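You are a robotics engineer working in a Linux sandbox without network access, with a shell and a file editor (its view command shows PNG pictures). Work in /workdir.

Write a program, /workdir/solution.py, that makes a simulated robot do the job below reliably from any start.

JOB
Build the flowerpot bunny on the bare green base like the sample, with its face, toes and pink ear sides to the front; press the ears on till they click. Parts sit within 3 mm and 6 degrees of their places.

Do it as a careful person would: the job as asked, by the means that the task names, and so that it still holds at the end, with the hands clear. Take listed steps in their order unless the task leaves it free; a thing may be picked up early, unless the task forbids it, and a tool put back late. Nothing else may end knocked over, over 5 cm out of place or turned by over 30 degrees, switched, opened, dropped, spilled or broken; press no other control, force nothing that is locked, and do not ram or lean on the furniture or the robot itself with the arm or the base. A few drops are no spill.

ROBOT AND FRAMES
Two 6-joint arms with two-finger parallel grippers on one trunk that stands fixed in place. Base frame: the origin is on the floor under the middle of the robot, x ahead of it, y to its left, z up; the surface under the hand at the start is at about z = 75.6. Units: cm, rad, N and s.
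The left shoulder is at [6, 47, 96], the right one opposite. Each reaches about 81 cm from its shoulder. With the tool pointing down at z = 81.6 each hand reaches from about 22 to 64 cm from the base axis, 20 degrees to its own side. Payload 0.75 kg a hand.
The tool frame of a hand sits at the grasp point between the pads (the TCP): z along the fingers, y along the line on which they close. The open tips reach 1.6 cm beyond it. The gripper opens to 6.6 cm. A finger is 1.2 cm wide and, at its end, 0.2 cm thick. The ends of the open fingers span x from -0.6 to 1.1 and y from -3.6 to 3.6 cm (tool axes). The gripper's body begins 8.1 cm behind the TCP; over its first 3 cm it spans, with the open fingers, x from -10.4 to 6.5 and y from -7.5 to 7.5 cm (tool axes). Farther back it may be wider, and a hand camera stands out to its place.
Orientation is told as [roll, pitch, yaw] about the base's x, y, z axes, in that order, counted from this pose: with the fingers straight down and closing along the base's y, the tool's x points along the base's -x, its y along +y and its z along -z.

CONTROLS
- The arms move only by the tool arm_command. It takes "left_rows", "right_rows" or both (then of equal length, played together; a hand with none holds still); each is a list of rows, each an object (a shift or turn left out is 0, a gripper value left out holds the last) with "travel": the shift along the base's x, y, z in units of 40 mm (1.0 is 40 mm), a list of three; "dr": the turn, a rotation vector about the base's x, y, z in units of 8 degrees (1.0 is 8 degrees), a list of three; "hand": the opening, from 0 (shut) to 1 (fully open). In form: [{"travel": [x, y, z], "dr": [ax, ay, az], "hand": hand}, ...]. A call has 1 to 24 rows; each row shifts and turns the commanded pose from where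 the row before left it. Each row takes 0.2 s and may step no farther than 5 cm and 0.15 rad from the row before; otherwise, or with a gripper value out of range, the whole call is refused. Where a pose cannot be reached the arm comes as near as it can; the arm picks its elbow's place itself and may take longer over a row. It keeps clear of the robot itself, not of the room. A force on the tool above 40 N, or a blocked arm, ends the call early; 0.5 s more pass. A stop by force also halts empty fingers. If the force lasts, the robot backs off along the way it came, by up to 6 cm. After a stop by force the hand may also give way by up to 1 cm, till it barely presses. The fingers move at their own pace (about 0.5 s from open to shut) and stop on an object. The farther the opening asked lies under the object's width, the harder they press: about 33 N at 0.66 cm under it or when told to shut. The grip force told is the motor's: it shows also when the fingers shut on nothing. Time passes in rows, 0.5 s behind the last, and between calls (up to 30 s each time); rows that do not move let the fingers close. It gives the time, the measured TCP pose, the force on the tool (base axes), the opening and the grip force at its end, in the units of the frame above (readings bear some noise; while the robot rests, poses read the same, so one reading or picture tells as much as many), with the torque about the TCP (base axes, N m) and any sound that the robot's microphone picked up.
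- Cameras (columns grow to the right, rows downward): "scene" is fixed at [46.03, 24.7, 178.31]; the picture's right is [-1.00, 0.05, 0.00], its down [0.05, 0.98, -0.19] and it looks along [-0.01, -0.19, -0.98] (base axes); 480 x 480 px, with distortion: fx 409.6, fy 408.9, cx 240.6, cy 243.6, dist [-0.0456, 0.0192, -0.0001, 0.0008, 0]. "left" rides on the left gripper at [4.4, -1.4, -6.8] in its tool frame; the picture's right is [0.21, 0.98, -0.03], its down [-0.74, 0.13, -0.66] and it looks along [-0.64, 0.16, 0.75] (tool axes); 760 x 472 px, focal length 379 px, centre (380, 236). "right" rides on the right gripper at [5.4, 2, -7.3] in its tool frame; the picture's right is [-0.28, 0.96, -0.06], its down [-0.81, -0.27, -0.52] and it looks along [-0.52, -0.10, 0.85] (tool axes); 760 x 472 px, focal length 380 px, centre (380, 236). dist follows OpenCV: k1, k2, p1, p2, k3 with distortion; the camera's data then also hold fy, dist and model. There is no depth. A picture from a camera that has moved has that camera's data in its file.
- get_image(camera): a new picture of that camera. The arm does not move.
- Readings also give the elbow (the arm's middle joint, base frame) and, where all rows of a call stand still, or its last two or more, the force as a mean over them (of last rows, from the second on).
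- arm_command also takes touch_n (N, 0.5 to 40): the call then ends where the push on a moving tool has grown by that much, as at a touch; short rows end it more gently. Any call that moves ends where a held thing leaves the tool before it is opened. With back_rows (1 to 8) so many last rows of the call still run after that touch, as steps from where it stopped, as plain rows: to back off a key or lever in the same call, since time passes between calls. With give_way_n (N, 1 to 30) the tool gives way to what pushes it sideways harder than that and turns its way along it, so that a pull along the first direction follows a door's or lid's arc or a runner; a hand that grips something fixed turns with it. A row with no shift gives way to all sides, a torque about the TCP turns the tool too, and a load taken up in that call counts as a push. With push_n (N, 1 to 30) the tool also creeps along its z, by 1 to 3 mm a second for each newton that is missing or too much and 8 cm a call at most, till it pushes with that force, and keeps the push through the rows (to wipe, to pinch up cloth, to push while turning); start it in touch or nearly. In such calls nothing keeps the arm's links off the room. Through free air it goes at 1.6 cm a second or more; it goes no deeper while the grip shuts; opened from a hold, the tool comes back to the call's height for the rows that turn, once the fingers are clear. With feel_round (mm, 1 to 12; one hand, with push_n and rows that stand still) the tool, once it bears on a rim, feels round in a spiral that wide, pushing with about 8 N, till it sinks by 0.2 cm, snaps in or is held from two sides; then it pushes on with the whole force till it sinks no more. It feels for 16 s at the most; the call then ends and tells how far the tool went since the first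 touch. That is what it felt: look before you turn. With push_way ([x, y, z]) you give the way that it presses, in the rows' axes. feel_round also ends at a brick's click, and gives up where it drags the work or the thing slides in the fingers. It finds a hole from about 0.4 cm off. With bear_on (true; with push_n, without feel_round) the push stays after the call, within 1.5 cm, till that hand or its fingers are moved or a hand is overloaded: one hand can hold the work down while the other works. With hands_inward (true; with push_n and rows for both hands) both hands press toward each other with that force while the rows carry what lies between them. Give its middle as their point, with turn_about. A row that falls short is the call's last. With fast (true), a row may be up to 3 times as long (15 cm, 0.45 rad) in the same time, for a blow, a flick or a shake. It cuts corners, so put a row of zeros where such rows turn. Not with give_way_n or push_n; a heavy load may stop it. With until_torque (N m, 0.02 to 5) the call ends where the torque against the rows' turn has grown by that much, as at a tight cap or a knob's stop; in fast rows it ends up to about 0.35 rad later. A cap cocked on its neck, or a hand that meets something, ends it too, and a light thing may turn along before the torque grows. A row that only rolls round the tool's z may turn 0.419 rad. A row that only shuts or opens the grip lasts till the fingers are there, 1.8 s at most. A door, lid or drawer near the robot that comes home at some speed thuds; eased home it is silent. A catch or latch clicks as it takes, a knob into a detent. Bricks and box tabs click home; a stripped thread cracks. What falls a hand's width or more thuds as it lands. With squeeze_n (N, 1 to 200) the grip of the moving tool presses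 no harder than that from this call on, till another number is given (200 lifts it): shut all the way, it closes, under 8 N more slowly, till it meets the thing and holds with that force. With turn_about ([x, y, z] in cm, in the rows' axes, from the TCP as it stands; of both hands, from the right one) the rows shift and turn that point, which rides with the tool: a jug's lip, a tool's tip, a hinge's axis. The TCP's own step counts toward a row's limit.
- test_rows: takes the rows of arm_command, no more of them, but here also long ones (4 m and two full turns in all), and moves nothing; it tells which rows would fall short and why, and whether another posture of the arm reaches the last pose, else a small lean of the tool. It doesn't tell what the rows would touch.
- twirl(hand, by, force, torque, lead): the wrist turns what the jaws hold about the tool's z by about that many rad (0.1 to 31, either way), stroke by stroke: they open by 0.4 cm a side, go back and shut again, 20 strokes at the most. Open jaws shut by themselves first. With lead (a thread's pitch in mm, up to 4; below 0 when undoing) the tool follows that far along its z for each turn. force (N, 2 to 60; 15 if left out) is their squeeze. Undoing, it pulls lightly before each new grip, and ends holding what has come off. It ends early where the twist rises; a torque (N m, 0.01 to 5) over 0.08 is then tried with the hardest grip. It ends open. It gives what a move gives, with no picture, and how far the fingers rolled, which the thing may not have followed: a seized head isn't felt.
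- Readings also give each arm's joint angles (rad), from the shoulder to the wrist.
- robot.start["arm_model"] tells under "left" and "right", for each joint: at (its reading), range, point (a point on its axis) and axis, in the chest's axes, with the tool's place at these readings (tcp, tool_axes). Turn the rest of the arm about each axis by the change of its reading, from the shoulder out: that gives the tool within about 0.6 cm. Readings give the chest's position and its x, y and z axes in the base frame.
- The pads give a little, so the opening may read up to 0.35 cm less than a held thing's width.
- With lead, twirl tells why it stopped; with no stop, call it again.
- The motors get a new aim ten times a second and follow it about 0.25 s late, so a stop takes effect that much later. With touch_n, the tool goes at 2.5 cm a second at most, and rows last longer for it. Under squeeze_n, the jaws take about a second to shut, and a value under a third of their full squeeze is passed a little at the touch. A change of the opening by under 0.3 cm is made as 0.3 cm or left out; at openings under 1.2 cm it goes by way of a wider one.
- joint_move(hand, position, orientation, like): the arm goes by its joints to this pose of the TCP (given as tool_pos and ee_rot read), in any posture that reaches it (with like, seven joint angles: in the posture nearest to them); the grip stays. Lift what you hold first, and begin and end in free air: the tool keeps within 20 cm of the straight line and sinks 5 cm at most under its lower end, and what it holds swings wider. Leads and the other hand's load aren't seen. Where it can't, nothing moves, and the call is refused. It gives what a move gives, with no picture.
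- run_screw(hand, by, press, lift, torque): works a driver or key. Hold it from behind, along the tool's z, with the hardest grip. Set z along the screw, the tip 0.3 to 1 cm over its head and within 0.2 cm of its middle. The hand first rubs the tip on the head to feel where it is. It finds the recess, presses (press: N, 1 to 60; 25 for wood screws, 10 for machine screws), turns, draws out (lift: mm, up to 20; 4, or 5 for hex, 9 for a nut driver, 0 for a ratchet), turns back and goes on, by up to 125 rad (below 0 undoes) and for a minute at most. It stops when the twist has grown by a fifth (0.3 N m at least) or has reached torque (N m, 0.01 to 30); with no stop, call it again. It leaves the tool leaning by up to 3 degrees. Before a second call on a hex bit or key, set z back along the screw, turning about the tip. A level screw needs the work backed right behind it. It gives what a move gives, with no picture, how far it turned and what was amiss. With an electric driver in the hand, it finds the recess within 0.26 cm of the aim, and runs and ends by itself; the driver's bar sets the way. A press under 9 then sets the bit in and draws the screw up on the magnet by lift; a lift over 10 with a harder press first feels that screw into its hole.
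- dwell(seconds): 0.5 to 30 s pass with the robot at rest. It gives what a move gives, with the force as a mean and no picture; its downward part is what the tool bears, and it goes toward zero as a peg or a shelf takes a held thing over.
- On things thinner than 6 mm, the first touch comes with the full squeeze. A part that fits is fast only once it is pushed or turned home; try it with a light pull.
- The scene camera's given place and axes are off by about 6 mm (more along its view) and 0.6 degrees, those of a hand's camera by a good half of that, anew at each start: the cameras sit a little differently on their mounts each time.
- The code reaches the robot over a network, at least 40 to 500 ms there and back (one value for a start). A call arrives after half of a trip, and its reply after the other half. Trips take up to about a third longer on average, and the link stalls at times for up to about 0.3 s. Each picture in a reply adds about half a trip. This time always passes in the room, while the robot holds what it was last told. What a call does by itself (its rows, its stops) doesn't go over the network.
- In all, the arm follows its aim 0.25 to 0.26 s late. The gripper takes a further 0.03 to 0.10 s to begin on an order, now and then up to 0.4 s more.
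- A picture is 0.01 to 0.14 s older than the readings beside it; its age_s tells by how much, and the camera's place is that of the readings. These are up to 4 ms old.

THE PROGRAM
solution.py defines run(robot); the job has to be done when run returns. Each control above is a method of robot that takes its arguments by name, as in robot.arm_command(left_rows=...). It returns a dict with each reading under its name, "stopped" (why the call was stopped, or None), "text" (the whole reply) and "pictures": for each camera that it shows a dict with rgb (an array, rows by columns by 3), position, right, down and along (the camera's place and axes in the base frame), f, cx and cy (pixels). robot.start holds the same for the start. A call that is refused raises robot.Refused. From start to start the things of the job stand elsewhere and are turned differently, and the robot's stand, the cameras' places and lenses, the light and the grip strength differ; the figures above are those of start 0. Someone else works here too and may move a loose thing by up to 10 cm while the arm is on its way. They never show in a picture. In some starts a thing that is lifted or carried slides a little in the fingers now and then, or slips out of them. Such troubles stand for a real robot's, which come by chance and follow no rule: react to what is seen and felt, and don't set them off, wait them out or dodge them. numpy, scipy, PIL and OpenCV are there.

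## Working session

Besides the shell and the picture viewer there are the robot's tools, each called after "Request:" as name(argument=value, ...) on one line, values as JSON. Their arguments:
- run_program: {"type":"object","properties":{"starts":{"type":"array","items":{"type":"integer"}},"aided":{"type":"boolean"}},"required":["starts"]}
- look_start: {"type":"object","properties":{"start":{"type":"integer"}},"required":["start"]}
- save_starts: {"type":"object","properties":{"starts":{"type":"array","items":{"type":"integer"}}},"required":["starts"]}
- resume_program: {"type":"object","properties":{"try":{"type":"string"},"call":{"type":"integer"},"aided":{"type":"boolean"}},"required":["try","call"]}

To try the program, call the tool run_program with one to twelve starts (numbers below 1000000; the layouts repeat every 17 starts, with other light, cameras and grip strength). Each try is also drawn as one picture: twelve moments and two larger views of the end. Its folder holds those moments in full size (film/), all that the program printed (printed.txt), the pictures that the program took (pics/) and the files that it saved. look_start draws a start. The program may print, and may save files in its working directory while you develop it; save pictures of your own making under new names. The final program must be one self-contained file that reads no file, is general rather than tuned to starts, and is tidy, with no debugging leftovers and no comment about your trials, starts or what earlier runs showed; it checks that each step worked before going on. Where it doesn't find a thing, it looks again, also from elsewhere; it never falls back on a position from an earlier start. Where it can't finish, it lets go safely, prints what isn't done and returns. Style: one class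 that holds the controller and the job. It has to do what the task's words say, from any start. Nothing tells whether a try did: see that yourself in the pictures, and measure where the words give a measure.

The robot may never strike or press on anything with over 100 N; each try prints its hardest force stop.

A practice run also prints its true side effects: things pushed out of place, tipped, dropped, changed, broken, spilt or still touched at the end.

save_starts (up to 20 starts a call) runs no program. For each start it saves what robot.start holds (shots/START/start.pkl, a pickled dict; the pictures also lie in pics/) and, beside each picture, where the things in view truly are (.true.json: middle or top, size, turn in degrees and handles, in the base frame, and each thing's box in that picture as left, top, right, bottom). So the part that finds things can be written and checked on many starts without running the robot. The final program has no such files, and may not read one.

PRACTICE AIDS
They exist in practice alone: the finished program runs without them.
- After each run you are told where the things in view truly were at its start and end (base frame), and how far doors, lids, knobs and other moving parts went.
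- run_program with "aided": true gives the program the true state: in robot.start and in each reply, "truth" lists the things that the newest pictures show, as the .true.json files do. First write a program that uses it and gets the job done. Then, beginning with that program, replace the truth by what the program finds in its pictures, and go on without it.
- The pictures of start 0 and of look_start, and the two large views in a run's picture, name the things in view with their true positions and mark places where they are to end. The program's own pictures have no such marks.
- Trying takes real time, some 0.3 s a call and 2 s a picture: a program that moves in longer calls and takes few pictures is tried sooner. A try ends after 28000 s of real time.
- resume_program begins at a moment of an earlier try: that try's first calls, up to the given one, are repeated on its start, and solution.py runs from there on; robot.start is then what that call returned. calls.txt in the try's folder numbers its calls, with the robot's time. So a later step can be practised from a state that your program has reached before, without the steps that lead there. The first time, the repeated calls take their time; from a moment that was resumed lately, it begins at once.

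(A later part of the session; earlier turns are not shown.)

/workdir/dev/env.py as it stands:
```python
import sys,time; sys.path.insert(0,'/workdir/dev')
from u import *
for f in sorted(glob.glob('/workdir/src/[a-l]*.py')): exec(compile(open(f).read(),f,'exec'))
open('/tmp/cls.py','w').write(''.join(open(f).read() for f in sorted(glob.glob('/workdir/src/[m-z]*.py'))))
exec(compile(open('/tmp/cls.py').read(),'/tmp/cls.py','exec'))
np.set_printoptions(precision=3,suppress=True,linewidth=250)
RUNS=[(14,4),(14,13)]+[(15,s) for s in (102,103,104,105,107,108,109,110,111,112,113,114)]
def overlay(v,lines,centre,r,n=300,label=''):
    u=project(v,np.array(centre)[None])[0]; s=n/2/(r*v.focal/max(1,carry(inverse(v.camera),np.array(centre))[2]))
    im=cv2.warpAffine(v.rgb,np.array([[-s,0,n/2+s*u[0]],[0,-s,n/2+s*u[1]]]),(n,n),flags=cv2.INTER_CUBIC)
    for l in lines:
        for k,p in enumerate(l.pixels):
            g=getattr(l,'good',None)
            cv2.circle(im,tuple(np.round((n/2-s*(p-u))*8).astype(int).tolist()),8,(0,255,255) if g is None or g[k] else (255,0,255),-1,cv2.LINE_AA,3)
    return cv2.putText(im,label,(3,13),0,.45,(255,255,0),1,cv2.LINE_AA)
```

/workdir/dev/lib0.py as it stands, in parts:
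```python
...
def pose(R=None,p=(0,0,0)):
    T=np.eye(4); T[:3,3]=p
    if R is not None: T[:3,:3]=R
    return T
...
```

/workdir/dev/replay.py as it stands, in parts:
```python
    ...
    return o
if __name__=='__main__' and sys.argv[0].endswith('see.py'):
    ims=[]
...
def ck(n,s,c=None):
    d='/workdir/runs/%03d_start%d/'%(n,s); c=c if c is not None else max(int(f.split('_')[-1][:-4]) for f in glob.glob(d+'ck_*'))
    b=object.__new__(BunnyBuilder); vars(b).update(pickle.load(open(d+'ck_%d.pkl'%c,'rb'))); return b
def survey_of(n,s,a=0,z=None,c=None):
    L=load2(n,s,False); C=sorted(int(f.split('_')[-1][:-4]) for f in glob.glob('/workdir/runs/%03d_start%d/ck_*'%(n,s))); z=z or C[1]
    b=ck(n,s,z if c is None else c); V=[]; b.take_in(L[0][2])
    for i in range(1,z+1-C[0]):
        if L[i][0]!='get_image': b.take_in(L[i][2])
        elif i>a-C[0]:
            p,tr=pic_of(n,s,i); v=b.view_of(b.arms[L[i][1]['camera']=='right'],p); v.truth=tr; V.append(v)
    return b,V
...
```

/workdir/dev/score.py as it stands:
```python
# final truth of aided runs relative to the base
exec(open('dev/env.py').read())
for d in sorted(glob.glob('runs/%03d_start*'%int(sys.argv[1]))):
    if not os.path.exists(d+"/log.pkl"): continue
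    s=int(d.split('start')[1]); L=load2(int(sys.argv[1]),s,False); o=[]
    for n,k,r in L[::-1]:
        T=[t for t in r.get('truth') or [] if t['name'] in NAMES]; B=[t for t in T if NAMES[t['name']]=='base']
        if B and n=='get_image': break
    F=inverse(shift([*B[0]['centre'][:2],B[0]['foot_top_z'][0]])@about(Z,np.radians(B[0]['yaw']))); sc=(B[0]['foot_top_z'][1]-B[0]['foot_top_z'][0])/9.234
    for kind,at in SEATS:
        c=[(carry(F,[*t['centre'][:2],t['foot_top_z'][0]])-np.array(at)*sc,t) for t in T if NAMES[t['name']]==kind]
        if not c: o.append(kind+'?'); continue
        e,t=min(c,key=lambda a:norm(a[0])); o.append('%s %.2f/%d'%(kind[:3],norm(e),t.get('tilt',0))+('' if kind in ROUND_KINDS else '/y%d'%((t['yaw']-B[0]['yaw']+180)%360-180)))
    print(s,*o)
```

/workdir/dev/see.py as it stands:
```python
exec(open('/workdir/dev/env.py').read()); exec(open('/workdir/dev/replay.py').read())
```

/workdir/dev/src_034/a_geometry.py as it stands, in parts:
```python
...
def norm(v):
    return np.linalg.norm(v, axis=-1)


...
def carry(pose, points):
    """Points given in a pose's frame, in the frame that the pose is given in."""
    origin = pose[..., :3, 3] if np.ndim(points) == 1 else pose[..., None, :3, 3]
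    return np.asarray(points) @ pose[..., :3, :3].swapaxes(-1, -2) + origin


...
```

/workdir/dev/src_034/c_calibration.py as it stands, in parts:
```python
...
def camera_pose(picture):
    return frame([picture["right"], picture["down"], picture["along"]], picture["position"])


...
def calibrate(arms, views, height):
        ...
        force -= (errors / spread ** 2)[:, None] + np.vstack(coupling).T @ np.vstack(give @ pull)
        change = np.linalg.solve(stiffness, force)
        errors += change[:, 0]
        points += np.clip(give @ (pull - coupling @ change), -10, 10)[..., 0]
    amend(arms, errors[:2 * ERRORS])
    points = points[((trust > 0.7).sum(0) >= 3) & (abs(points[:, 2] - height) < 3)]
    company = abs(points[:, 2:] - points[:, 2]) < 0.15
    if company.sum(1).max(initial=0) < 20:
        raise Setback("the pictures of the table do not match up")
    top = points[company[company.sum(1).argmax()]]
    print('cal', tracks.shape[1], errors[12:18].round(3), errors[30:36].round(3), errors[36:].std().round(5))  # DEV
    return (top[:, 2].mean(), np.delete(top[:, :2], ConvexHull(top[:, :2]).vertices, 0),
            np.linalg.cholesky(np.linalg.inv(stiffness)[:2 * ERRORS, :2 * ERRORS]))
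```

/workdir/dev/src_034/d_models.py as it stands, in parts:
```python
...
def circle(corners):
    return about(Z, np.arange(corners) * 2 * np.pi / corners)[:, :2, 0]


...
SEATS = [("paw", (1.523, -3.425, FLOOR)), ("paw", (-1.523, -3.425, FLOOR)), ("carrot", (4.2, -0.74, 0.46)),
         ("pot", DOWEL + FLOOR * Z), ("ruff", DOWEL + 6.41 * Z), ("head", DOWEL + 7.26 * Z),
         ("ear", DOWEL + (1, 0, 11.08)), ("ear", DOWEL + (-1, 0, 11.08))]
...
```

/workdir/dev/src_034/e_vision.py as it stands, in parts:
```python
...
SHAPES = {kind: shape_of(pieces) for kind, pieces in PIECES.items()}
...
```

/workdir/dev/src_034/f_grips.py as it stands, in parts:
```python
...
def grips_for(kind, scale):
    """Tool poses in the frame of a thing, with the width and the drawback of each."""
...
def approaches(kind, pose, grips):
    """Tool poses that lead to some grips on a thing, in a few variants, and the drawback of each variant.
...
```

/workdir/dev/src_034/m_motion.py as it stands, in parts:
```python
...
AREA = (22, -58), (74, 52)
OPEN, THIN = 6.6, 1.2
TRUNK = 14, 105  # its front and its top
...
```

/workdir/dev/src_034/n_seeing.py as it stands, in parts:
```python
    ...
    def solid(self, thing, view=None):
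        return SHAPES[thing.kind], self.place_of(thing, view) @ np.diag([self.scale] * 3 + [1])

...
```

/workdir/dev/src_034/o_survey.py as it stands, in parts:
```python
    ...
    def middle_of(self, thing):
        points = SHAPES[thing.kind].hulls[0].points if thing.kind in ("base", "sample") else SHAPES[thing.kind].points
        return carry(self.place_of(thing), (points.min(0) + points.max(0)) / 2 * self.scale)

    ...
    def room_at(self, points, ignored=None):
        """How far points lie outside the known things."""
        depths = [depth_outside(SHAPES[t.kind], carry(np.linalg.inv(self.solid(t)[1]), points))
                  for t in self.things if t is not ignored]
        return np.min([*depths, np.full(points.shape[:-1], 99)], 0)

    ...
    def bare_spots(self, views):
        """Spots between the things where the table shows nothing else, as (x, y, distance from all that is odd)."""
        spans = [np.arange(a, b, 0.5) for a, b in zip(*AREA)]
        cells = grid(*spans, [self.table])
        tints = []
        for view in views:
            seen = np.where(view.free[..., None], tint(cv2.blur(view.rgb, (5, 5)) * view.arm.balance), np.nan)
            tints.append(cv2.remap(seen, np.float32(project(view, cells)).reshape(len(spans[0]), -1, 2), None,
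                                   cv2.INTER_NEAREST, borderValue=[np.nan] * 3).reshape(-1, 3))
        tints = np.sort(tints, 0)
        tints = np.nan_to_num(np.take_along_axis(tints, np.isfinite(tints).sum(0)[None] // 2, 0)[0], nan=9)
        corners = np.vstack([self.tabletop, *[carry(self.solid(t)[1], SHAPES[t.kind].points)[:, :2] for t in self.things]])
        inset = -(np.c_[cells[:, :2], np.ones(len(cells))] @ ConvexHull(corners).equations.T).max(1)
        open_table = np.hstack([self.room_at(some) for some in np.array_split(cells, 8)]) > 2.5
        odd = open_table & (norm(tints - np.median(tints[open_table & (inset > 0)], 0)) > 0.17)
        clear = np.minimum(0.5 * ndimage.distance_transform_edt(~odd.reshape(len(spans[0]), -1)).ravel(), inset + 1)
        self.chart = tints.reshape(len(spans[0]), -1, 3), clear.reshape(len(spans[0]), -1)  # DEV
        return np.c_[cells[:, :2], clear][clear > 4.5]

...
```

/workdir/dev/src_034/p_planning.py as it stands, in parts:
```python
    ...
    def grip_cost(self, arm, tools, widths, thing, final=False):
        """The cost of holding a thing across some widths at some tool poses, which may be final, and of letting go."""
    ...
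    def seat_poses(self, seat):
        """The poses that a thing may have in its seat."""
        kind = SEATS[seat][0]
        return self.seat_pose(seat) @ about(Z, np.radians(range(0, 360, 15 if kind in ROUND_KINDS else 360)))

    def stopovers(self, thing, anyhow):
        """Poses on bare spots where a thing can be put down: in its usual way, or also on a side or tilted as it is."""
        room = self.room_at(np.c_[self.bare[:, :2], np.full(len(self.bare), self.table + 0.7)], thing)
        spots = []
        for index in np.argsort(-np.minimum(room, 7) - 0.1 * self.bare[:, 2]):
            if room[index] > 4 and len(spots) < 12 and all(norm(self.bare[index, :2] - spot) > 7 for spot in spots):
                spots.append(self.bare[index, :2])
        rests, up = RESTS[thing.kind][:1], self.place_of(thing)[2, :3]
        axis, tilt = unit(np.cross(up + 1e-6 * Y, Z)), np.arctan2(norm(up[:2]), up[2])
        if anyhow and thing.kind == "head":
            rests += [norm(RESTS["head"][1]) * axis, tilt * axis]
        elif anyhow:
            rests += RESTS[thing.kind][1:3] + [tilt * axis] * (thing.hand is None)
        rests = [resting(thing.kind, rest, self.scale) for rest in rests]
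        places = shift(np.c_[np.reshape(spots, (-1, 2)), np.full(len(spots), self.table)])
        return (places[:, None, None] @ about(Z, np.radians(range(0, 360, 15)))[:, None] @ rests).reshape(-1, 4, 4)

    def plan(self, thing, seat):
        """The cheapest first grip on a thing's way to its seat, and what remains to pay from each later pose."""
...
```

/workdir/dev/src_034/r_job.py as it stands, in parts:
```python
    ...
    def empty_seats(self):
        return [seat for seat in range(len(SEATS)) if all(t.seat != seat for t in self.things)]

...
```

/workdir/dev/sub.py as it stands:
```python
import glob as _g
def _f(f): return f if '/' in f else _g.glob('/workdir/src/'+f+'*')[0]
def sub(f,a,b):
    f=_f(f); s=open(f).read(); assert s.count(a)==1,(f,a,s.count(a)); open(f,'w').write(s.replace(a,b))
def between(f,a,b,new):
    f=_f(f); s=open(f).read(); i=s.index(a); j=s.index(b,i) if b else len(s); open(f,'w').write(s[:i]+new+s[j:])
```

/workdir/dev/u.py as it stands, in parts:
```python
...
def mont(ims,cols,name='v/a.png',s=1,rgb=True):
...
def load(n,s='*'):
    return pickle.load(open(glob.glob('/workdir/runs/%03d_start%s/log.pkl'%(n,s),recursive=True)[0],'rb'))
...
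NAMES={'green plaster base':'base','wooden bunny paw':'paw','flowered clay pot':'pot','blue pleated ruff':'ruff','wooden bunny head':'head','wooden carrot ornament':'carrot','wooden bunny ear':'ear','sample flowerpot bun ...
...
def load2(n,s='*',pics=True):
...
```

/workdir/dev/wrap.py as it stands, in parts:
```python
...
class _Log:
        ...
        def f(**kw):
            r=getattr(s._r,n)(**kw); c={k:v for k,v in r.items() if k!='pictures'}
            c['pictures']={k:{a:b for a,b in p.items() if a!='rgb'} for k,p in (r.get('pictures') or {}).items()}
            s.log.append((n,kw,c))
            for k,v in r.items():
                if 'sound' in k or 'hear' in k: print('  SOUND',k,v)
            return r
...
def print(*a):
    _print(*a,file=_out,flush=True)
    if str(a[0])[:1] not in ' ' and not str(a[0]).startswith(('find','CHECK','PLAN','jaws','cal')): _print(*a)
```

```bash
cd /workdir && python3 dev/score.py 34; for s in 162 166 167 169 170 171 172 173 174 175 176 177; do echo $s $(grep PLAN runs/034_start$s/out.txt | awk '{printf "%s:%s ", substr($3,1,3), $5}'); done; cat > /tmp/t.py <<'EOF'
exec(open('dev/env.py').read()); exec(open('dev/replay.py').read())
for n,s in ((34,166),(34,171),(27,149),(27,132)):
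    C=sorted(int(f.split('_')[-1][:-4]) for f in glob.glob('runs/%03d_start%d/ck_*'%(n,s)))
    for c in C[1:]:
        b=ck(n,s,c)
        if b.empty_seats()[0]==2: break
    t=[t for t in b.things if t.kind=='carrot'][0]
    grips,widths,dr=grips_for('carrot',b.scale); goals=b.seat_poses(2)
    print(s,b.scale,t.pose[:3,2],b.middle_of(t),b.table,b.plan(t,2).cost)
    for arm in b.arms:
        cg=b.grip_cost(arm,goals[:,None]@grips,widths,t,True)
        tools,det=approaches('carrot',t.pose,grips); cp=b.grip_cost(arm,tools,widths,t)
        S=b.stopovers(t,False); cs=b.grip_cost(arm,S[:,None]@grips,widths,t)
        print(arm.name,'goal',cg.min(),'pick',cp.min(),'stop',len(S),cs.min(),'goal+stop',(2*cg.min(0)+cs.min(0)).min(),'pick+stop',(cp.min(0)+cs.min(0)).min())
        i=np.flatnonzero(np.isfinite(cg.min(0)+cs.min(0))); print(i,cg.min(0)[i].round(1),cs.min(0)[i].round(1),sep='\n')
EOF
python3 /tmp/t.py
```

```text
162 paw 0.09/0/y0 paw 0.12/0/y0 car 0.09/0 pot 0.08/0 ruf 0.05/0 hea 0.03/0/y1 ear 0.03/0/y-2 ear 0.08/0/y1
166 paw 0.05/0/y-1 paw 0.12/0/y0 car 10.75/84 pot 19.65/0 ruf 29.57/0 hea 20.70/0/y53 ear 16.38/0/y156 ear 17.01/0/y156
167 paw 0.03/0/y0 paw 0.06/0/y0 car 0.15/0 pot 0.07/0 ruf 0.08/0 hea 0.11/0/y1 ear 0.17/0/y0 ear 0.15/0/y2
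169 paw 0.07/0/y0 paw 0.09/0/y1 car 0.10/0 pot 0.08/0 ruf 0.12/0 hea 0.12/0/y-1 ear 0.16/0/y-1 ear 0.18/0/y0
170 paw 0.07/0/y1 paw 0.07/0/y1 car 0.06/0 pot 0.07/0 ruf 0.09/0 hea 0.06/0/y-1 ear 0.08/0/y-1 ear 0.11/0/y-1
171 paw 0.14/0/y0 paw 0.11/0/y0 car 0.07/0 pot 0.12/0 ruf 0.13/0 hea 0.15/0/y0 ear 0.12/0/y-2 ear 0.14/0/y-2
172 paw 0.12/0/y0 paw 0.14/0/y0 car 0.13/0 pot 0.12/0 ruf 0.12/0 hea 0.12/0/y2 ear 0.12/0/y2 ear 0.14/0/y1
173 paw 0.17/0/y0 paw 0.09/0/y0 car 0.14/0 pot 0.14/0 ruf 0.14/0 hea 0.06/0/y-1 ear 0.11/0/y-2 ear 0.08/0/y-2
174 paw 0.13/0/y0 paw 0.15/0/y-1 car 0.15/0 pot 0.19/0 ruf 0.15/0 hea 0.10/0/y0 ear 0.16/0/y1 ear 0.16/0/y1
175 paw 0.17/0/y0 paw 0.11/0/y-1 car 0.09/0 pot 0.08/0 ruf 0.09/0 hea 0.07/0/y1 ear 0.08/0/y0 ear 0.08/0/y-1
176 paw 0.07/0/y0 paw 0.12/0/y0 car 0.05/0 pot 0.09/0 ruf 0.09/0 hea 0.09/0/y1 ear 0.10/0/y0 ear 0.09/0/y0
177 paw 0.17/0/y0 paw 0.11/0/y0 car 0.04/0 pot 0.12/0 ruf 0.12/0 hea 0.10/0/y0 ear 0.09/0/y0 ear 0.10/0/y-1
162 paw:1.62 paw:0.06 paw:1.38 paw:3.14 paw:1.46 car:2.63 car:1.11 pot:2.44 pot:0.55 ruf:0.91 hea:1.94 hea:0.34 ear:0.56 ear:1.99
166 paw:5.06 paw:1.26 car:306.37 car:310.67 car:261.94 car:262.38 car:266.8 car:311.24 car:268.68 car:270.16 car:270.24 car:313.17 car:271.39 car:318.2 car:271.44 car:320.6 car:268.87
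167 paw:0.17 paw:1.02 car:1.17 pot:3.31 ruf:0.32 hea:0.25 ear:0.44 ear:2.21 ear:0.65 sea:3.1 car:0.76
169 paw:0.05 paw:0.86 car:3.11 car:1.24 pot:0.22 ruf:2.09 ruf:0.45 hea:0.03 ear:0.13 ear:1.84 ear:0.39
170 paw:0.25 paw:3.65 paw:1.55 car:2.64 car:1.13 pot:1.55 ruf:0.27 hea:0.28 ear:0.79 ear:1.74
171 paw:0.59 paw:1.96 car:210.81 car:189.04 car:63.3 car:40.52 car:8.86 car:5.81 pot:3.8 ruf:0.86 hea:0.82 ear:1.65 ear:11.26 ear:4.44 sea:6.4
172 paw:0.12 paw:0.97 car:3.29 car:1.17 pot:3.24 ruf:0.34 hea:1.08 ear:0.53 ear:3.09 ear:1.39 sea:5.0
173 paw:0.08 paw:0.61 paw:1.57 car:2.28 pot:3.21 pot:1.71 ruf:0.91 hea:1.07 ear:0.32 ear:2.06 sea:-1.9
174 paw:0.49 paw:6.15 paw:4.64 car:7.41 car:1.04 pot:5.25 ruf:2.86 ruf:0.11 hea:1.79 hea:0.12 ear:0.17 ear:1.33 sea:-2.3
175 paw:0.32 paw:6.29 paw:4.76 car:0.93 pot:5.46 ruf:1.25 hea:1.72 ear:0.53 ear:3.26 ear:1.81 sea:4.5
176 paw:0.07 paw:0.36 paw:2.91 paw:0.71 car:1.32 pot:0.27 ruf:1.33 hea:1.73 hea:0.02 ear:0.06 ear:0.08
177 paw:0.04 paw:4.28 paw:1.37 paw:1.39 car:2.64 car:1.13 pot:1.36 ruf:1.94 ruf:0.13 hea:2.97 ear:0.29 ear:1.92
166 1.0698943024771563 [-0.291  0.952  0.095] [ 56.941 -10.542  77.629] 76.85812277315169 307.3207678704931
left goal 0.5659864179176608 pick inf stop 288 0.002102316521195533 goal+stop 1.765357698094744 pick+stop inf
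[ 10  11  12  13  14  15  57  58  59  60  61  62  82  83  84  85  86  87 129 130 131 132 133 134]
[139.    4.1   1.7   0.8   1.2   7.7   2.6   0.6   1.8 161.  333.  494.9 429.4 450.5 464.9 460.4 461.5 460.2 462.4 459.4 458.  464.7 514.5 676.7]
[  0.    0.    0.1   0.5 104.7 282.8   2.2   0.6   0.3   0.1   0.    0.    0.    0.    0.1   0.6 114.5 292.6   2.6   0.9   0.5   0.1   0.    0. ]
right goal 0.8198175247857586 pick 0.6053144895889978 stop 288 0.24173873844924573 goal+stop 5.039998969851687 pick+stop 1.3110053179268324
[ 11  12  13  14  15  57  58  59  60  61  84  85  86  87 129 130 131 132]
[145.9 109.8   1.6   0.8   1.8   1.9   1.4 120.2 161.9 333.5 464.9 460.3 461.6 460.3 462.4 459.4 457.9 464.6]
[  7.8   1.    1.8 148.  282.9 147.6   2.3   1.3   0.2  22.3   2.1   1.5 135.8 292.7 114.1   2.4   0.7   1.9]
171 1.0278189738049768 [ 0.995 -0.085  0.059] [ 59.116 -11.088  76.005] 75.2684499782344 212.09176870637825
left goal 0.3057164618881784 pick inf stop 288 0.002102316521195533 goal+stop 1.3294414490452873 pick+stop inf
[ 10  11  12  13  14  15  57  58  59  60  61  62  82  83  84  85  86  87 129 130 131 132 133 134]
[154.5   2.2   2.1   0.9   0.3   1.2   1.2   0.3   1.3 169.8 341.9 504.1 426.  446.9 443.  436.1 437.1 447.1 445.5 435.  433.6 440.3 516.3 678.8]
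[  0.    0.    0.1   0.5 107.  285.1   2.6   0.7   0.3   0.1   0.    0.    0.    0.    0.2   0.8 116.3 294.4   2.9   1.1   0.7   0.2   0.    0. ]
right goal 0.09085048198131 pick 0.8068470906894673 stop 288 0.025553571718035586 goal+stop 6.153558412172885 pick+stop 0.8639608754099454
[ 10  11  12  13  14  15  16  56  57  58  59  60  61  62  83  84  85  86  87  88 128 129 130 131 132 133 134]
[188.2 104.    2.8   0.8   0.2   0.1   1.1   1.3   0.4   0.4   3.1 174.2 345.5 506.9 446.8 442.7 435.7 436.9 446.3 438.9 440.3 444.5 434.8 433.3 440.2 519.5 682.2]
[  1.1   0.    0.6 104.6 185.9 285.1 460.5 182.9 143.6 104.7   0.6   0.1   0.    1.2   0.9   0.7   1.4 116.6 294.4 469.9 190.7   2.7   1.3   0.7   0.2   0.7  22.2]
149 1.0682356024654636 [-0.291  0.951  0.102] [ 56.528 -10.583  76.707] 75.94703781838709 11.998763345544486
left goal 0.7345663482590783 pick inf stop 192 0.002102316521195533 goal+stop 2.0498799815119106 pick+stop inf
[ 10  11  12  13  14  15  57  58  59  60  61  62  82  83  84  85  86  87 129 130 131 132 133 134]
[128.6   2.7   1.7   1.    1.4  23.2   7.5   0.7   2.2 142.1 313.6 477.9 429.1 450.4 464.7 459.3 460.6 460.2 462.3 458.4 456.9 463.7 495.5 659.1]
[  0.    0.    0.1   0.5 104.8 282.9   1.8   0.6   0.3   0.1   0.    0.    0.    0.    0.1   0.7 114.5 292.6   2.1   0.8   0.4   0.1   0.    0. ]
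right goal 0.7318910876253852 pick 0.6014755776481481 stop 192 0.22265059746088997 goal+stop 5.000193646193786 pick+stop 1.004851120472044
[ 11  12  13  14  15  57  58  59  60  61  84  85  86  87 129 130 131 132]
[133.8 106.9   1.6   0.7   1.7   1.9   1.8 104.  163.5 313.7 464.7 459.3 460.6 460.1 462.3 458.4 456.8 463.6]
[  7.    1.3   1.9 105.6 282.9   2.7   1.4   0.9   0.2   6.9   1.9   1.6 131.6 292.7  19.1   2.1   0.7   1.7]
132 1.0683017702639526 [-0.292  0.951  0.1  ] [ 56.469 -10.606  76.461] 75.69737400335926 12.900623968587702
left goal 0.7136376398259403 pick inf stop 264 0.002102316521195533 goal+stop 1.952731702047262 pick+stop inf
[ 10  11  12  13  14  15  57  58  59  60  61  62  82  83  84  85  86  87 129 130 131 132 133 134]
[125.3   2.6   1.6   0.9   1.4  23.3   7.5   0.7   2.2 134.5 305.3 471.1 429.1 450.3 464.6 459.2 460.6 460.2 462.4 458.5 456.9 463.7 488.1 652.2]
[  0.    0.    0.1   0.5 104.8 282.9   1.2   0.5   0.2   0.1   0.    0.    0.    0.    0.1   0.7 114.5 292.6   1.4   0.8   0.4   0.1   0.    0. ]
right goal 0.7665731306939451 pick 0.6267298520061776 stop 264 0.15085465129197523 goal+stop 4.741980125744749 pick+stop 0.921075152252484
[ 11  12  13  14  15  57  58  59  60  61  84  85  86  87 129 130 131 132]
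[119.1 109.3   1.6   0.8   1.8   2.    1.7   2.8 161.5 304.9 464.6 459.2 460.6 460.2 462.3 458.5 456.8 463.6]
[  2.1   1.4   1.6 105.7 283.    2.1   1.3   1.2   0.2   1.9   1.6   1.5 140.4 292.7  18.3   1.7   0.6   1.4]
```

```bash
cd /workdir && cat > dev/spots.py <<'EOF'
exec(open('dev/env.py').read()); exec(open('dev/replay.py').read())
def at_seat(n,s,seat):
    C=sorted(int(f.split('_')[-1][:-4]) for f in glob.glob('runs/%03d_start%d/ck_*'%(n,s)))
    for c in C[1:]:
        b=ck(n,s,c)
        if b.empty_seats() and b.empty_seats()[0]==seat: return b
def chart(b,t,label,truth=()):
    k=5; im=np.zeros((60*k,115*k,3),np.uint8); P=lambda p:(int((55-p[1])*k),int((78-p[0])*k))
    room=b.room_at(np.c_[b.bare[:,:2],np.full(len(b.bare),b.table+.7)],t)
    for p,r in zip(b.bare,room): cv2.circle(im,P(p),1,(60,60,60) if r<=4 else (0,int(min(255,p[2]*18)),0),-1)
    for x in b.things:
        pts=carry(b.solid(x)[1],SHAPES[x.kind].points)[:,:2]; cv2.polylines(im,[np.array([P(p) for p in pts[ConvexHull(pts).vertices]])],True,(255,255,255))
    for p in np.unique(b.stopovers(t,False)[:,:2,3].round(3),axis=0): cv2.circle(im,P(p),1,(255,0,0),-1)
    for x in truth:
        if x['name'] not in NAMES: cv2.polylines(im,[np.array([P(p) for p in cv2.boxPoints((x['centre'][:2],x['size'][:2],x['yaw']))])],True,(255,0,255))
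    cv2.circle(im,P((40,0)),3,(0,255,255))
    return cv2.putText(im,label,(3,13),0,.45,(255,255,0),1)
if __name__=='__main__' and sys.argv[0].endswith('spots.py'):
    ims=[]
    for n,s in eval(sys.argv[1]):
        b=at_seat(n,s,2); t=[t for t in b.things if t.kind=='carrot'][0]
        T={x['name']:x for r in load2(n,s,False)[:80] for x in r[2].get('truth') or [] if 'yaw' in x and 'size' in x}
        ims.append(chart(b,t,str(s),T.values()))
    mont(ims,2)
EOF
python3 dev/spots.py "[(34,166),(34,171),(27,149),(34,174),(34,175),(34,177)]"
```

```text
(no output)
```

View /workdir/v/a.png

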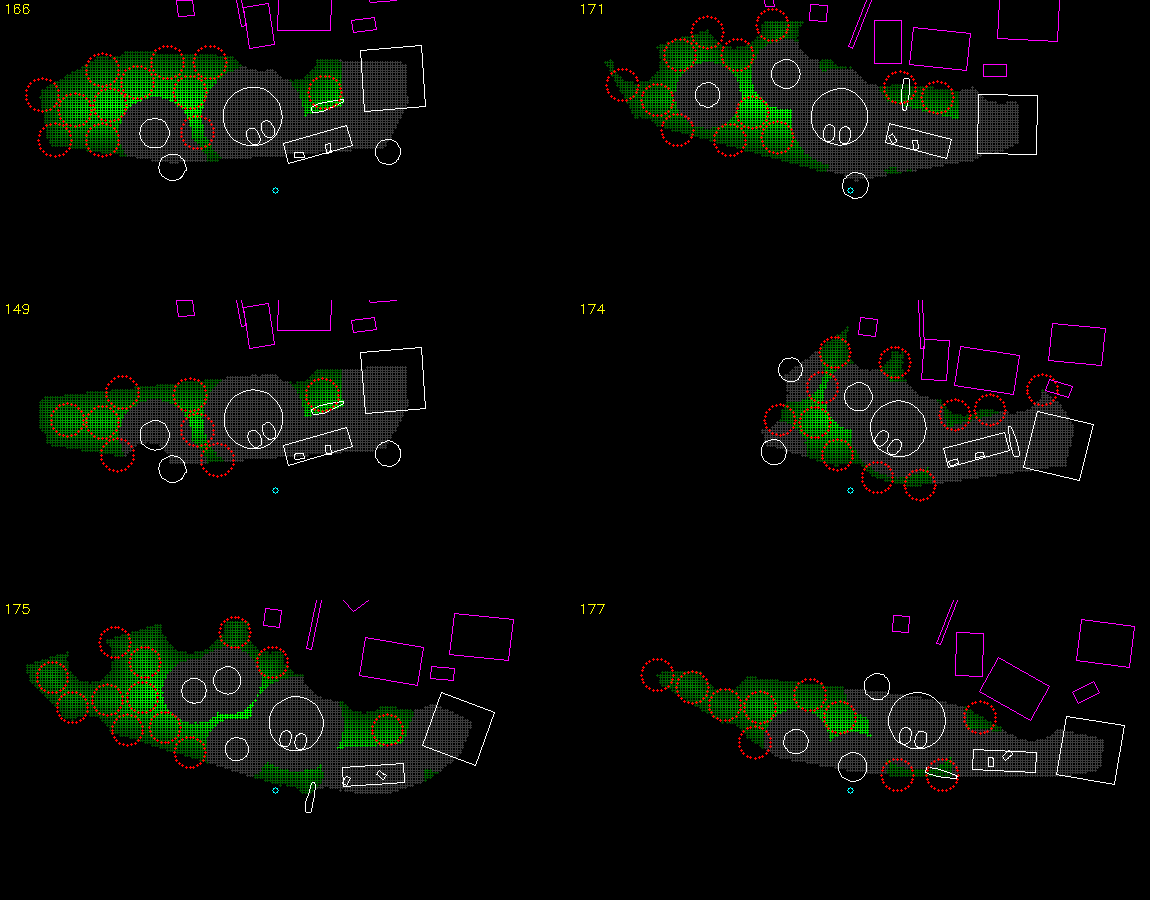

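```bash
cd /workdir && cat > /tmp/e12.py <<'EOF'
exec(open('/workdir/dev/sub.py').read())
between('p_','''        spots = []
        for index in np.argsort(-np.minimum''','''        rests, up =''','''        remote, spots = norm(self.bare[:, :2] - HUB), []
        merit = np.minimum(room, 6) + 0.1 * self.bare[:, 2] - 0.4 * remote
        for index in np.argsort(self.random.uniform(0, thing.failures, len(merit)) - merit):
            apart = all(norm(self.bare[index, :2] - spot) > 3.5 + 0.2 * remote[index] for spot in spots)
            if room[index] > 4 and len(spots) < 12 and apart:
                spots.append(self.bare[index, :2])
''')
sub('o_','inset + 1)','inset + 2.5)')
sub('m_','''OPEN, THIN =''','''HUB = 40, 0  # the place that both arms reach best
OPEN, THIN =''')
EOF
python3 /tmp/e12.py; cat > dev/plans.py <<'EOF'
exec(open('dev/spots.py').read())
def rebare(n,s):
    f='/workdir/dev/cache_bare_%d_%d.pkl'%(n,s)
    if not os.path.exists(f):
        b,V=survey_of(n,s); b.things=[t for t in b.things if t.kind!='ear']; pickle.dump(b.bare_spots(V[:26]),open(f,'wb')); _LC.clear()
    return pickle.load(open(f,'rb'))
if sys.argv[0].endswith('plans.py'):
  ims=[]
  for n in eval(sys.argv[1]):
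    for d in sorted(glob.glob('runs/%03d_start*'%n)):
        s=int(d.split('start')[1]); o=[]
        if not os.path.exists(d+'/log.pkl'): continue
        for seat in eval(sys.argv[2]):
            b=at_seat(n,s,seat)
            if b is None: continue
            b.bare=rebare(n,s); T=[t for t in b.things if t.kind==SEATS[seat][0] and t.seat is None]
            if T: o.append('%s:%.1f'%(T[0].kind[:3],min(b.plan(t,seat).cost for t in T)))
            if seat==2 and s in (166,171,174,177,175,162): ims.append(chart(b,T[0],str(s)))
        print(s,s%17,*o,flush=True)
  if ims: mont(ims,2)
EOF
(timeout 570 python3 dev/plans.py "[34]" "range(8)" > /tmp/p34.txt 2>&1 &) ; timeout 570 python3 dev/plans.py "[27]" "range(8)"; cat /tmp/p34.txt
```

```text
132 13 paw:5.0 paw:1.3 car:11.1 pot:3.4 ruf:2.2 hea:0.5 ear:3.2 ear:3.0
138 2 paw:0.1 paw:0.8 car:3.3 pot:3.3 ruf:0.4 hea:1.0 ear:0.5 ear:3.1
146 10 paw:1.5 paw:2.5 car:3.2 pot:1.8 ruf:0.4 hea:0.0 ear:0.1 ear:1.3
147 11 paw:0.9 paw:1.1 car:3.8 pot:3.3 ruf:0.4 hea:0.6 ear:1.6 ear:1.8
148 12 paw:1.1 paw:7.9 car:2.9 pot:0.2 ruf:0.0 hea:0.0 ear:1.8 ear:1.9
149 13 paw:4.5 paw:1.3 car:9.7 pot:1.8 ruf:2.1 hea:0.5 ear:2.8 ear:2.6
150 14 paw:0.2 paw:1.0 car:1.0 pot:3.1 ruf:0.4 hea:0.2
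152 16 paw:0.0 paw:1.1 car:3.1 pot:0.3 ruf:1.7 hea:0.0 ear:0.1 ear:1.6
153 0 paw:0.3 paw:3.4 car:2.6 pot:1.4 ruf:0.4 hea:0.3 ear:0.7 ear:1.7
154 1 paw:0.6 paw:1.5 car:6.7 pot:3.8 ruf:0.9 hea:0.9 ear:1.6 ear:6.2
158 5 paw:0.4 paw:5.8 car:1.1 pot:4.2 ruf:1.4 hea:1.7 ear:0.6 ear:3.5
162 9 paw:1.6 paw:1.4 car:2.6 pot:2.1 ruf:0.9 hea:1.8 ear:0.6 ear:2.0
166 13 paw:5.1 paw:1.3 car:9.8
167 14 paw:0.2 paw:1.0 car:1.2 pot:3.0 ruf:0.3 hea:0.3 ear:0.4 ear:2.0
169 16 paw:0.0 paw:0.9 car:3.1 pot:0.2 ruf:1.7 hea:0.0 ear:0.1 ear:1.7
170 0 paw:0.3 paw:3.3 car:2.7 pot:1.5 ruf:0.3 hea:0.3 ear:0.8 ear:1.7
171 1 paw:0.6 paw:2.0 car:7.5 pot:3.8 ruf:0.9 hea:0.8 ear:1.7 ear:6.0
172 2 paw:0.1 paw:1.0 car:3.2 pot:3.2 ruf:0.3 hea:1.1 ear:0.5 ear:2.9
173 3 paw:0.1 paw:1.6 car:2.3 pot:3.0 ruf:0.9 hea:1.1 ear:0.3 ear:2.1
174 4 paw:0.5 paw:6.1 car:7.4 pot:5.3 ruf:2.9 hea:1.8 ear:0.2 ear:1.3
175 5 paw:0.3 paw:5.8 car:0.9 pot:4.2 ruf:1.2 hea:1.7 ear:0.5 ear:3.3
```

```bash
cd /workdir && cat dev/cover.py; (timeout 570 python3 dev/plans.py "[34]" "[2]" > /tmp/p34.txt 2>&1 &) ; timeout 570 python3 dev/plans.py "[25,26]" "[2]" | tr '\n' ' '; cat /tmp/p34.txt | tr '\n' ' '
```

```text
# plan coverage for parts lying anyhow
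exec(open('/workdir/dev/env.py').read()); exec(open('/workdir/dev/replay.py').read())
import re
from multiprocessing import Pool
S=[132,138,146,147,148,149,152,153,154,158]
def one(job):
    seat,rank,k=job; rng=np.random.default_rng(1000*seat+100*rank+k); s=S[k%10]; kind=SEATS[seat][0]
    c=int(re.search(r'CHECKPOINT (\d+) .*\nPLAN %d '%seat,open('/workdir/runs/027_start%d/out.txt'%s).read()).group(1)); b=ck(27,s,c)
    t=[t for t in b.things if t.kind==kind and t.seat is None][0]; a,z=b.middle_of(t),b.middle_of(b.things[0])
    for i in range(999):
        p=a+(z-a)*rng.uniform()+rng.normal(0,3,3); p[2]=b.table
        t.pose=shift(p)@about(Z,rng.uniform(0,6.3))@resting(kind,RESTS[kind][rank],b.scale)@about(Z,rng.integers(LOOKALIKES[kind])*2*np.pi/LOOKALIKES[kind])
        gap=b.room_at(np.vstack([b.middle_of(t),carry(b.solid(t)[1],SHAPES[kind].points)]),t).min()
        if gap>0: break
    t.failures=1; t0=time.time(); cost=b.plan(t,seat).cost
    return seat,rank,k,cost,gap,p[:2].round(),time.time()-t0
jobs=[(seat,rank,k) for seat in eval(sys.argv[1]) for rank in range(len(RESTS[SEATS[seat][0]])) for k in range(int(sys.argv[2]))]
if __name__=='__main__':
  with Pool(2) as P: R=P.map(one,jobs,1)
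  for key,g in itertools.groupby(R,lambda r:r[:2]):
    g=list(g); print(SEATS[key[0]][0],RESTS[SEATS[key[0]][0]][key[1]].round(1),'median %.1f time %.0f'%(np.median([r[3] for r in g]),np.mean([r[6] for r in g])),*['| k%d cost %.0f gap %.1f %s'%r[2:6] for r in g if r[3]>50])
128 9 car:2.6 129 10 car:3.5 130 11 131 12 car:2.7 132 13 133 14 car:1.2 134 15 car:3.8 135 16 car:3.1 136 0 car:2.9 143 7 car:2.6 130 11 car:3.5 133 14 car:1.2 135 16 car:3.1 137 1 car:6.9 139 3 car:2.4 140 4 car:7.5 141 5 142 6 car:1.4 144 8 car:2.8 151 15 car:3.4 162 9 car:2.6 166 13 car:9.8 167 14 car:1.2 169 16 car:3.1 170 0 car:2.7 171 1 car:7.5 172 2 car:3.2 173 3 car:2.3 174 4 car:7.4 175 5 car:0.9 176 6 car:1.3 177 7 car:2.6 
```

View /workdir/v/a.png

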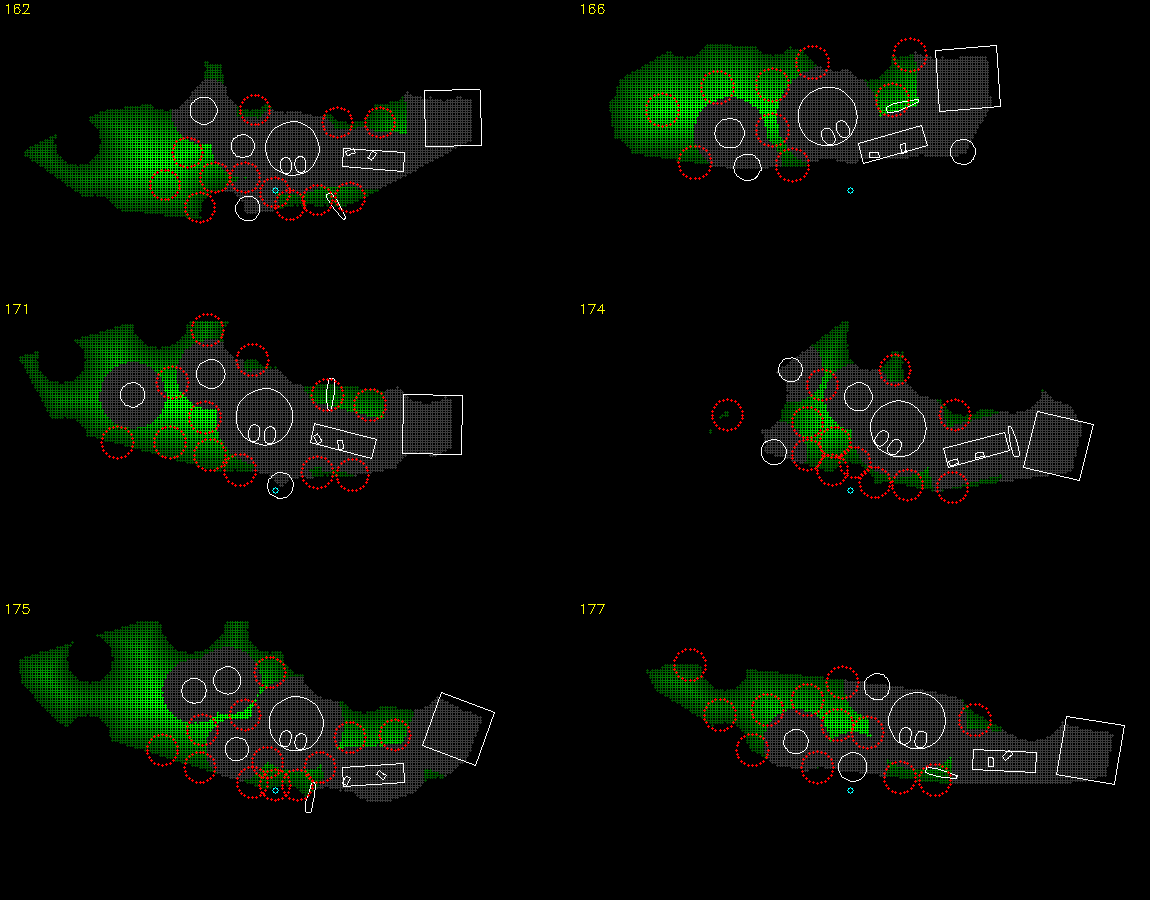

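```bash
cd /workdir && cat > /tmp/t.py <<'EOF'
exec(open('dev/plans.py').read())
ims=[]
for f in sorted(glob.glob('dev/cache_bare_*')):
    n,s=map(int,f[:-4].split('_')[2:]); L=load2(n,s,False); p=L[0][2]['pictures']['scene']; B=rebare(n,s); b=ck(n,s)
    im=np.ascontiguousarray(p['rgb']); d=np.c_[B[:,:2],np.full(len(B),b.table)]-p['position']
    c=np.c_[d@p['right'],d@p['down'],d@p['along']]
    u=cv2.projectPoints(c,np.zeros(3),np.zeros(3),np.array([[p['f'],0,p['cx']],[0,p.get('fy',p['f']),p['cy']],[0,0,1.]]),np.array(p.get('dist',[0.]*5)))[0][:,0]
    m=np.zeros(im.shape[:2],np.uint8)
    for x in u: cv2.circle(m,tuple(np.round(x).astype(int).tolist()),1,1,-1)
    m=cv2.morphologyEx(m,cv2.MORPH_CLOSE,np.ones((3,3)))
    im=(255*(im/255.)**.7).astype(np.uint8)
    cv2.drawContours(im,cv2.findContours(m,cv2.RETR_LIST,cv2.CHAIN_APPROX_NONE)[0],-1,(255,0,0),1)
    ims.append((s%17,-n,cv2.putText(np.ascontiguousarray(im[60:420,140:340]),str(s),(3,13),0,.45,(255,255,0),1)))
ims=[next(g)[2] for k,g in itertools.groupby(sorted(ims,key=lambda e:e[:2]),lambda e:e[0])]
mont(ims,6)
EOF
python3 /tmp/t.py
```

```text
(no output)
```

View /workdir/v/a.png

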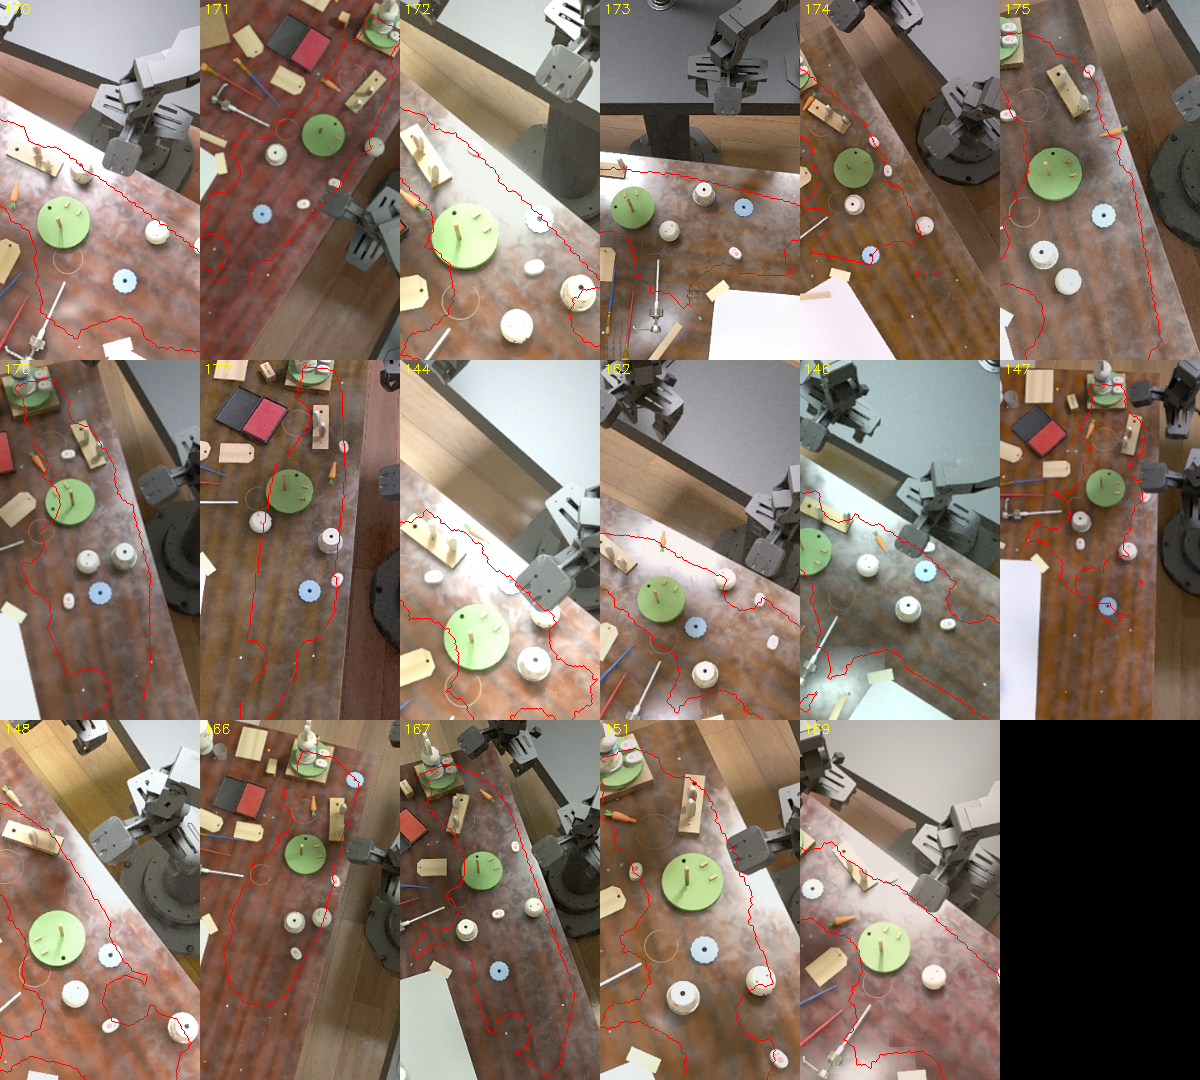

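```bash
cd /workdir && cat > /tmp/t.py <<'EOF'
exec(open('dev/plans.py').read())
for n,s in eval(sys.argv[1]):
    o=[]
    for seat in (0,1,2):
        b=ck(n,s); b.bare=rebare(n,s); t=[t for t in b.things if t.seat==seat][0]; t.seat=None; t.failures=0
        t.pose=[x for x in at_seat(n,s,seat).things if x.kind==t.kind and x.seat is None][0].pose
        o.append('%.1f'%b.plan(t,seat).cost)
    print(s,*o,flush=True)
EOF
(timeout 570 python3 /tmp/t.py "[(34,162),(34,167),(34,169),(34,170),(34,171),(34,172)]" > /tmp/p34.txt 2>&1 &) ; timeout 570 python3 /tmp/t.py "[(34,173),(34,174),(34,175),(34,176),(34,177),(27,149),(27,148)]"; cat /tmp/p34.txt; grep -n -B12 -A3 "carrot does not sit" runs/034_start167/out.txt | cut -c1-150; grep "sits carrot" runs/034_start167/out.txt
```

```text
173 1.9 4.1 1.4
174 3.9 6.5 7.4
175 2.9 5.2 0.9
176 4.2 4.2 1.3
177 3.6 3.4 2.6
149 5.6 5.4 5.8
148 368.9 389.0 3.0
162 3.6 3.2 2.7
167 3.7 1.7 1.2
169 2.4 2.2 4.7
170 1.7 3.0 2.6
171 2.3 1.8 3.4
172 3.6 2.8 2.6
415-  viewpoint 2.45 dist 33 dip 63 front 0.78
416-  travel left cost 17.0 5 [ 0.88  0.08  2.29  1.84  0.42 -0.75]
417-  433 confirm base support [0.46] all 0.43 moved [-0.01  0.04  0.05] [-0.2 -0.1 -0.2]
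418-  front 0 0
419-  viewpoint 1.89 dist 15 dip 50 front 0.71
420-  travel right cost 2.9 2 [ 1.07  0.71  1.21 -0.74  1.09  0.52]
421-  435 confirm base support [0.63] all 0.50 moved [ 0.08 -0.02 -0.04] [0.2 0.1 0.4]
422-  front 0 0
423-  437 seated paw support [0.5, 0.7] all 0.52 moved [ 0.03 -0.03 -0.05] [ 0.2 -0.1 -0.2]
424-  sits paw 0.68 [-0.02  0.01 -0.01  0.    0.  ] twist -0.7
425-  sits paw 0.62 [ 0.01 -0.01 -0.02  0.   -0.  ] twist -0.6
426-  sits carrot 0.54 [-0.05  0.11  0.01  0.14 -0.02] twist -178.5
427:Setback: the carrot does not sit in its place
428-CHECKPOINT 437 t 747.6
429-  released paw 6.57
430-  released ear 6.57
  sits carrot 0.55 [-0.01  0.03 -0.03  0.   -0.01] twist -179.8
  sits carrot 0.61 [-0.08  0.09 -0.   -0.   -0.  ] twist -178.7
  sits carrot 0.54 [-0.05  0.11  0.01  0.14 -0.02] twist -178.5
  sits carrot 0.51 [-0.04  0.1  -0.01  0.14 -0.02] twist -178.4
  sits carrot 0.44 [-0.01 -0.   -0.03  0.01 -0.  ] twist -164.9
  sits carrot 0.52 [-0.01 -0.01 -0.04  0.   -0.  ] twist -164.9
```

```bash
cd /workdir && cat > /tmp/t.py <<'EOF'
exec(open('dev/env.py').read())
for n in (25,26,27,28,34):
    for d in sorted(glob.glob('runs/%03d_start*'%n)):
        s=int(d.split('start')[1])
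        if not os.path.exists(d+'/log.pkl'): continue
        L=load2(n,s,False); o=[]; last=None
        for i,(nm,k,r) in enumerate(L):
            if nm!='get_image': continue
            T={NAMES.get(t['name']):t for t in r.get('truth') or []}
            if 'carrot' in T and 'base' in T and T['carrot']['foot_top_z'][0]-T['base']['foot_top_z'][0]<.9 and T['carrot'].get('tilt',0)<30:
                v=T['carrot'].get('tilt',0)
                if v!=last: o.append('%d:%d'%(i,v))
                last=v; li=i
        if len(o)>1: print(n,s,*o)
EOF
python3 /tmp/t.py
```

```text
25 128 204:1 207:0
25 129 323:1 327:0
25 133 172:8 249:5 285:6 483:7 487:6 533:7 549:6 602:7 614:6 671:7 674:6 677:7 686:6 692:7 715:6 867:7 876:6 879:7
25 134 246:9 327:11 356:10 412:11 589:0
25 135 205:5 234:6
25 143 205:1 239:0 292:1 297:0 325:1 350:0
26 130 189:2 190:1 221:0
26 137 352:1 383:0
26 140 236:0 271:9 331:11 452:0
26 141 452:0 541:6 669:0 867:2 868:1 869:2 870:1 876:0 877:1 879:0
26 144 211:0 372:1 381:0
27 138 186:0 409:1 412:0
27 146 290:8 384:1 403:0
27 147 193:0 390:6 487:0 672:1 674:0
27 149 208:6 307:0
27 153 208:0 242:6 367:0
28 156 192:1 349:0
28 157 231:0 388:9 487:0 689:8 832:0
28 159 194:0 216:14 327:0
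28 160 200:1 222:0
28 161 189:1 190:0 192:1 195:0 663:1 851:0
28 163 231:1 232:0
28 164 183:0 1086:4 1193:0
28 165 232:1 377:0
28 168 265:1 293:0
34 162 304:1 307:0
34 167 168:0 419:8 530:0
34 169 192:0 193:1 225:0
34 171 352:0 353:1 356:0
34 175 193:0 293:1 297:0
34 177 234:0 235:1 239:0
```

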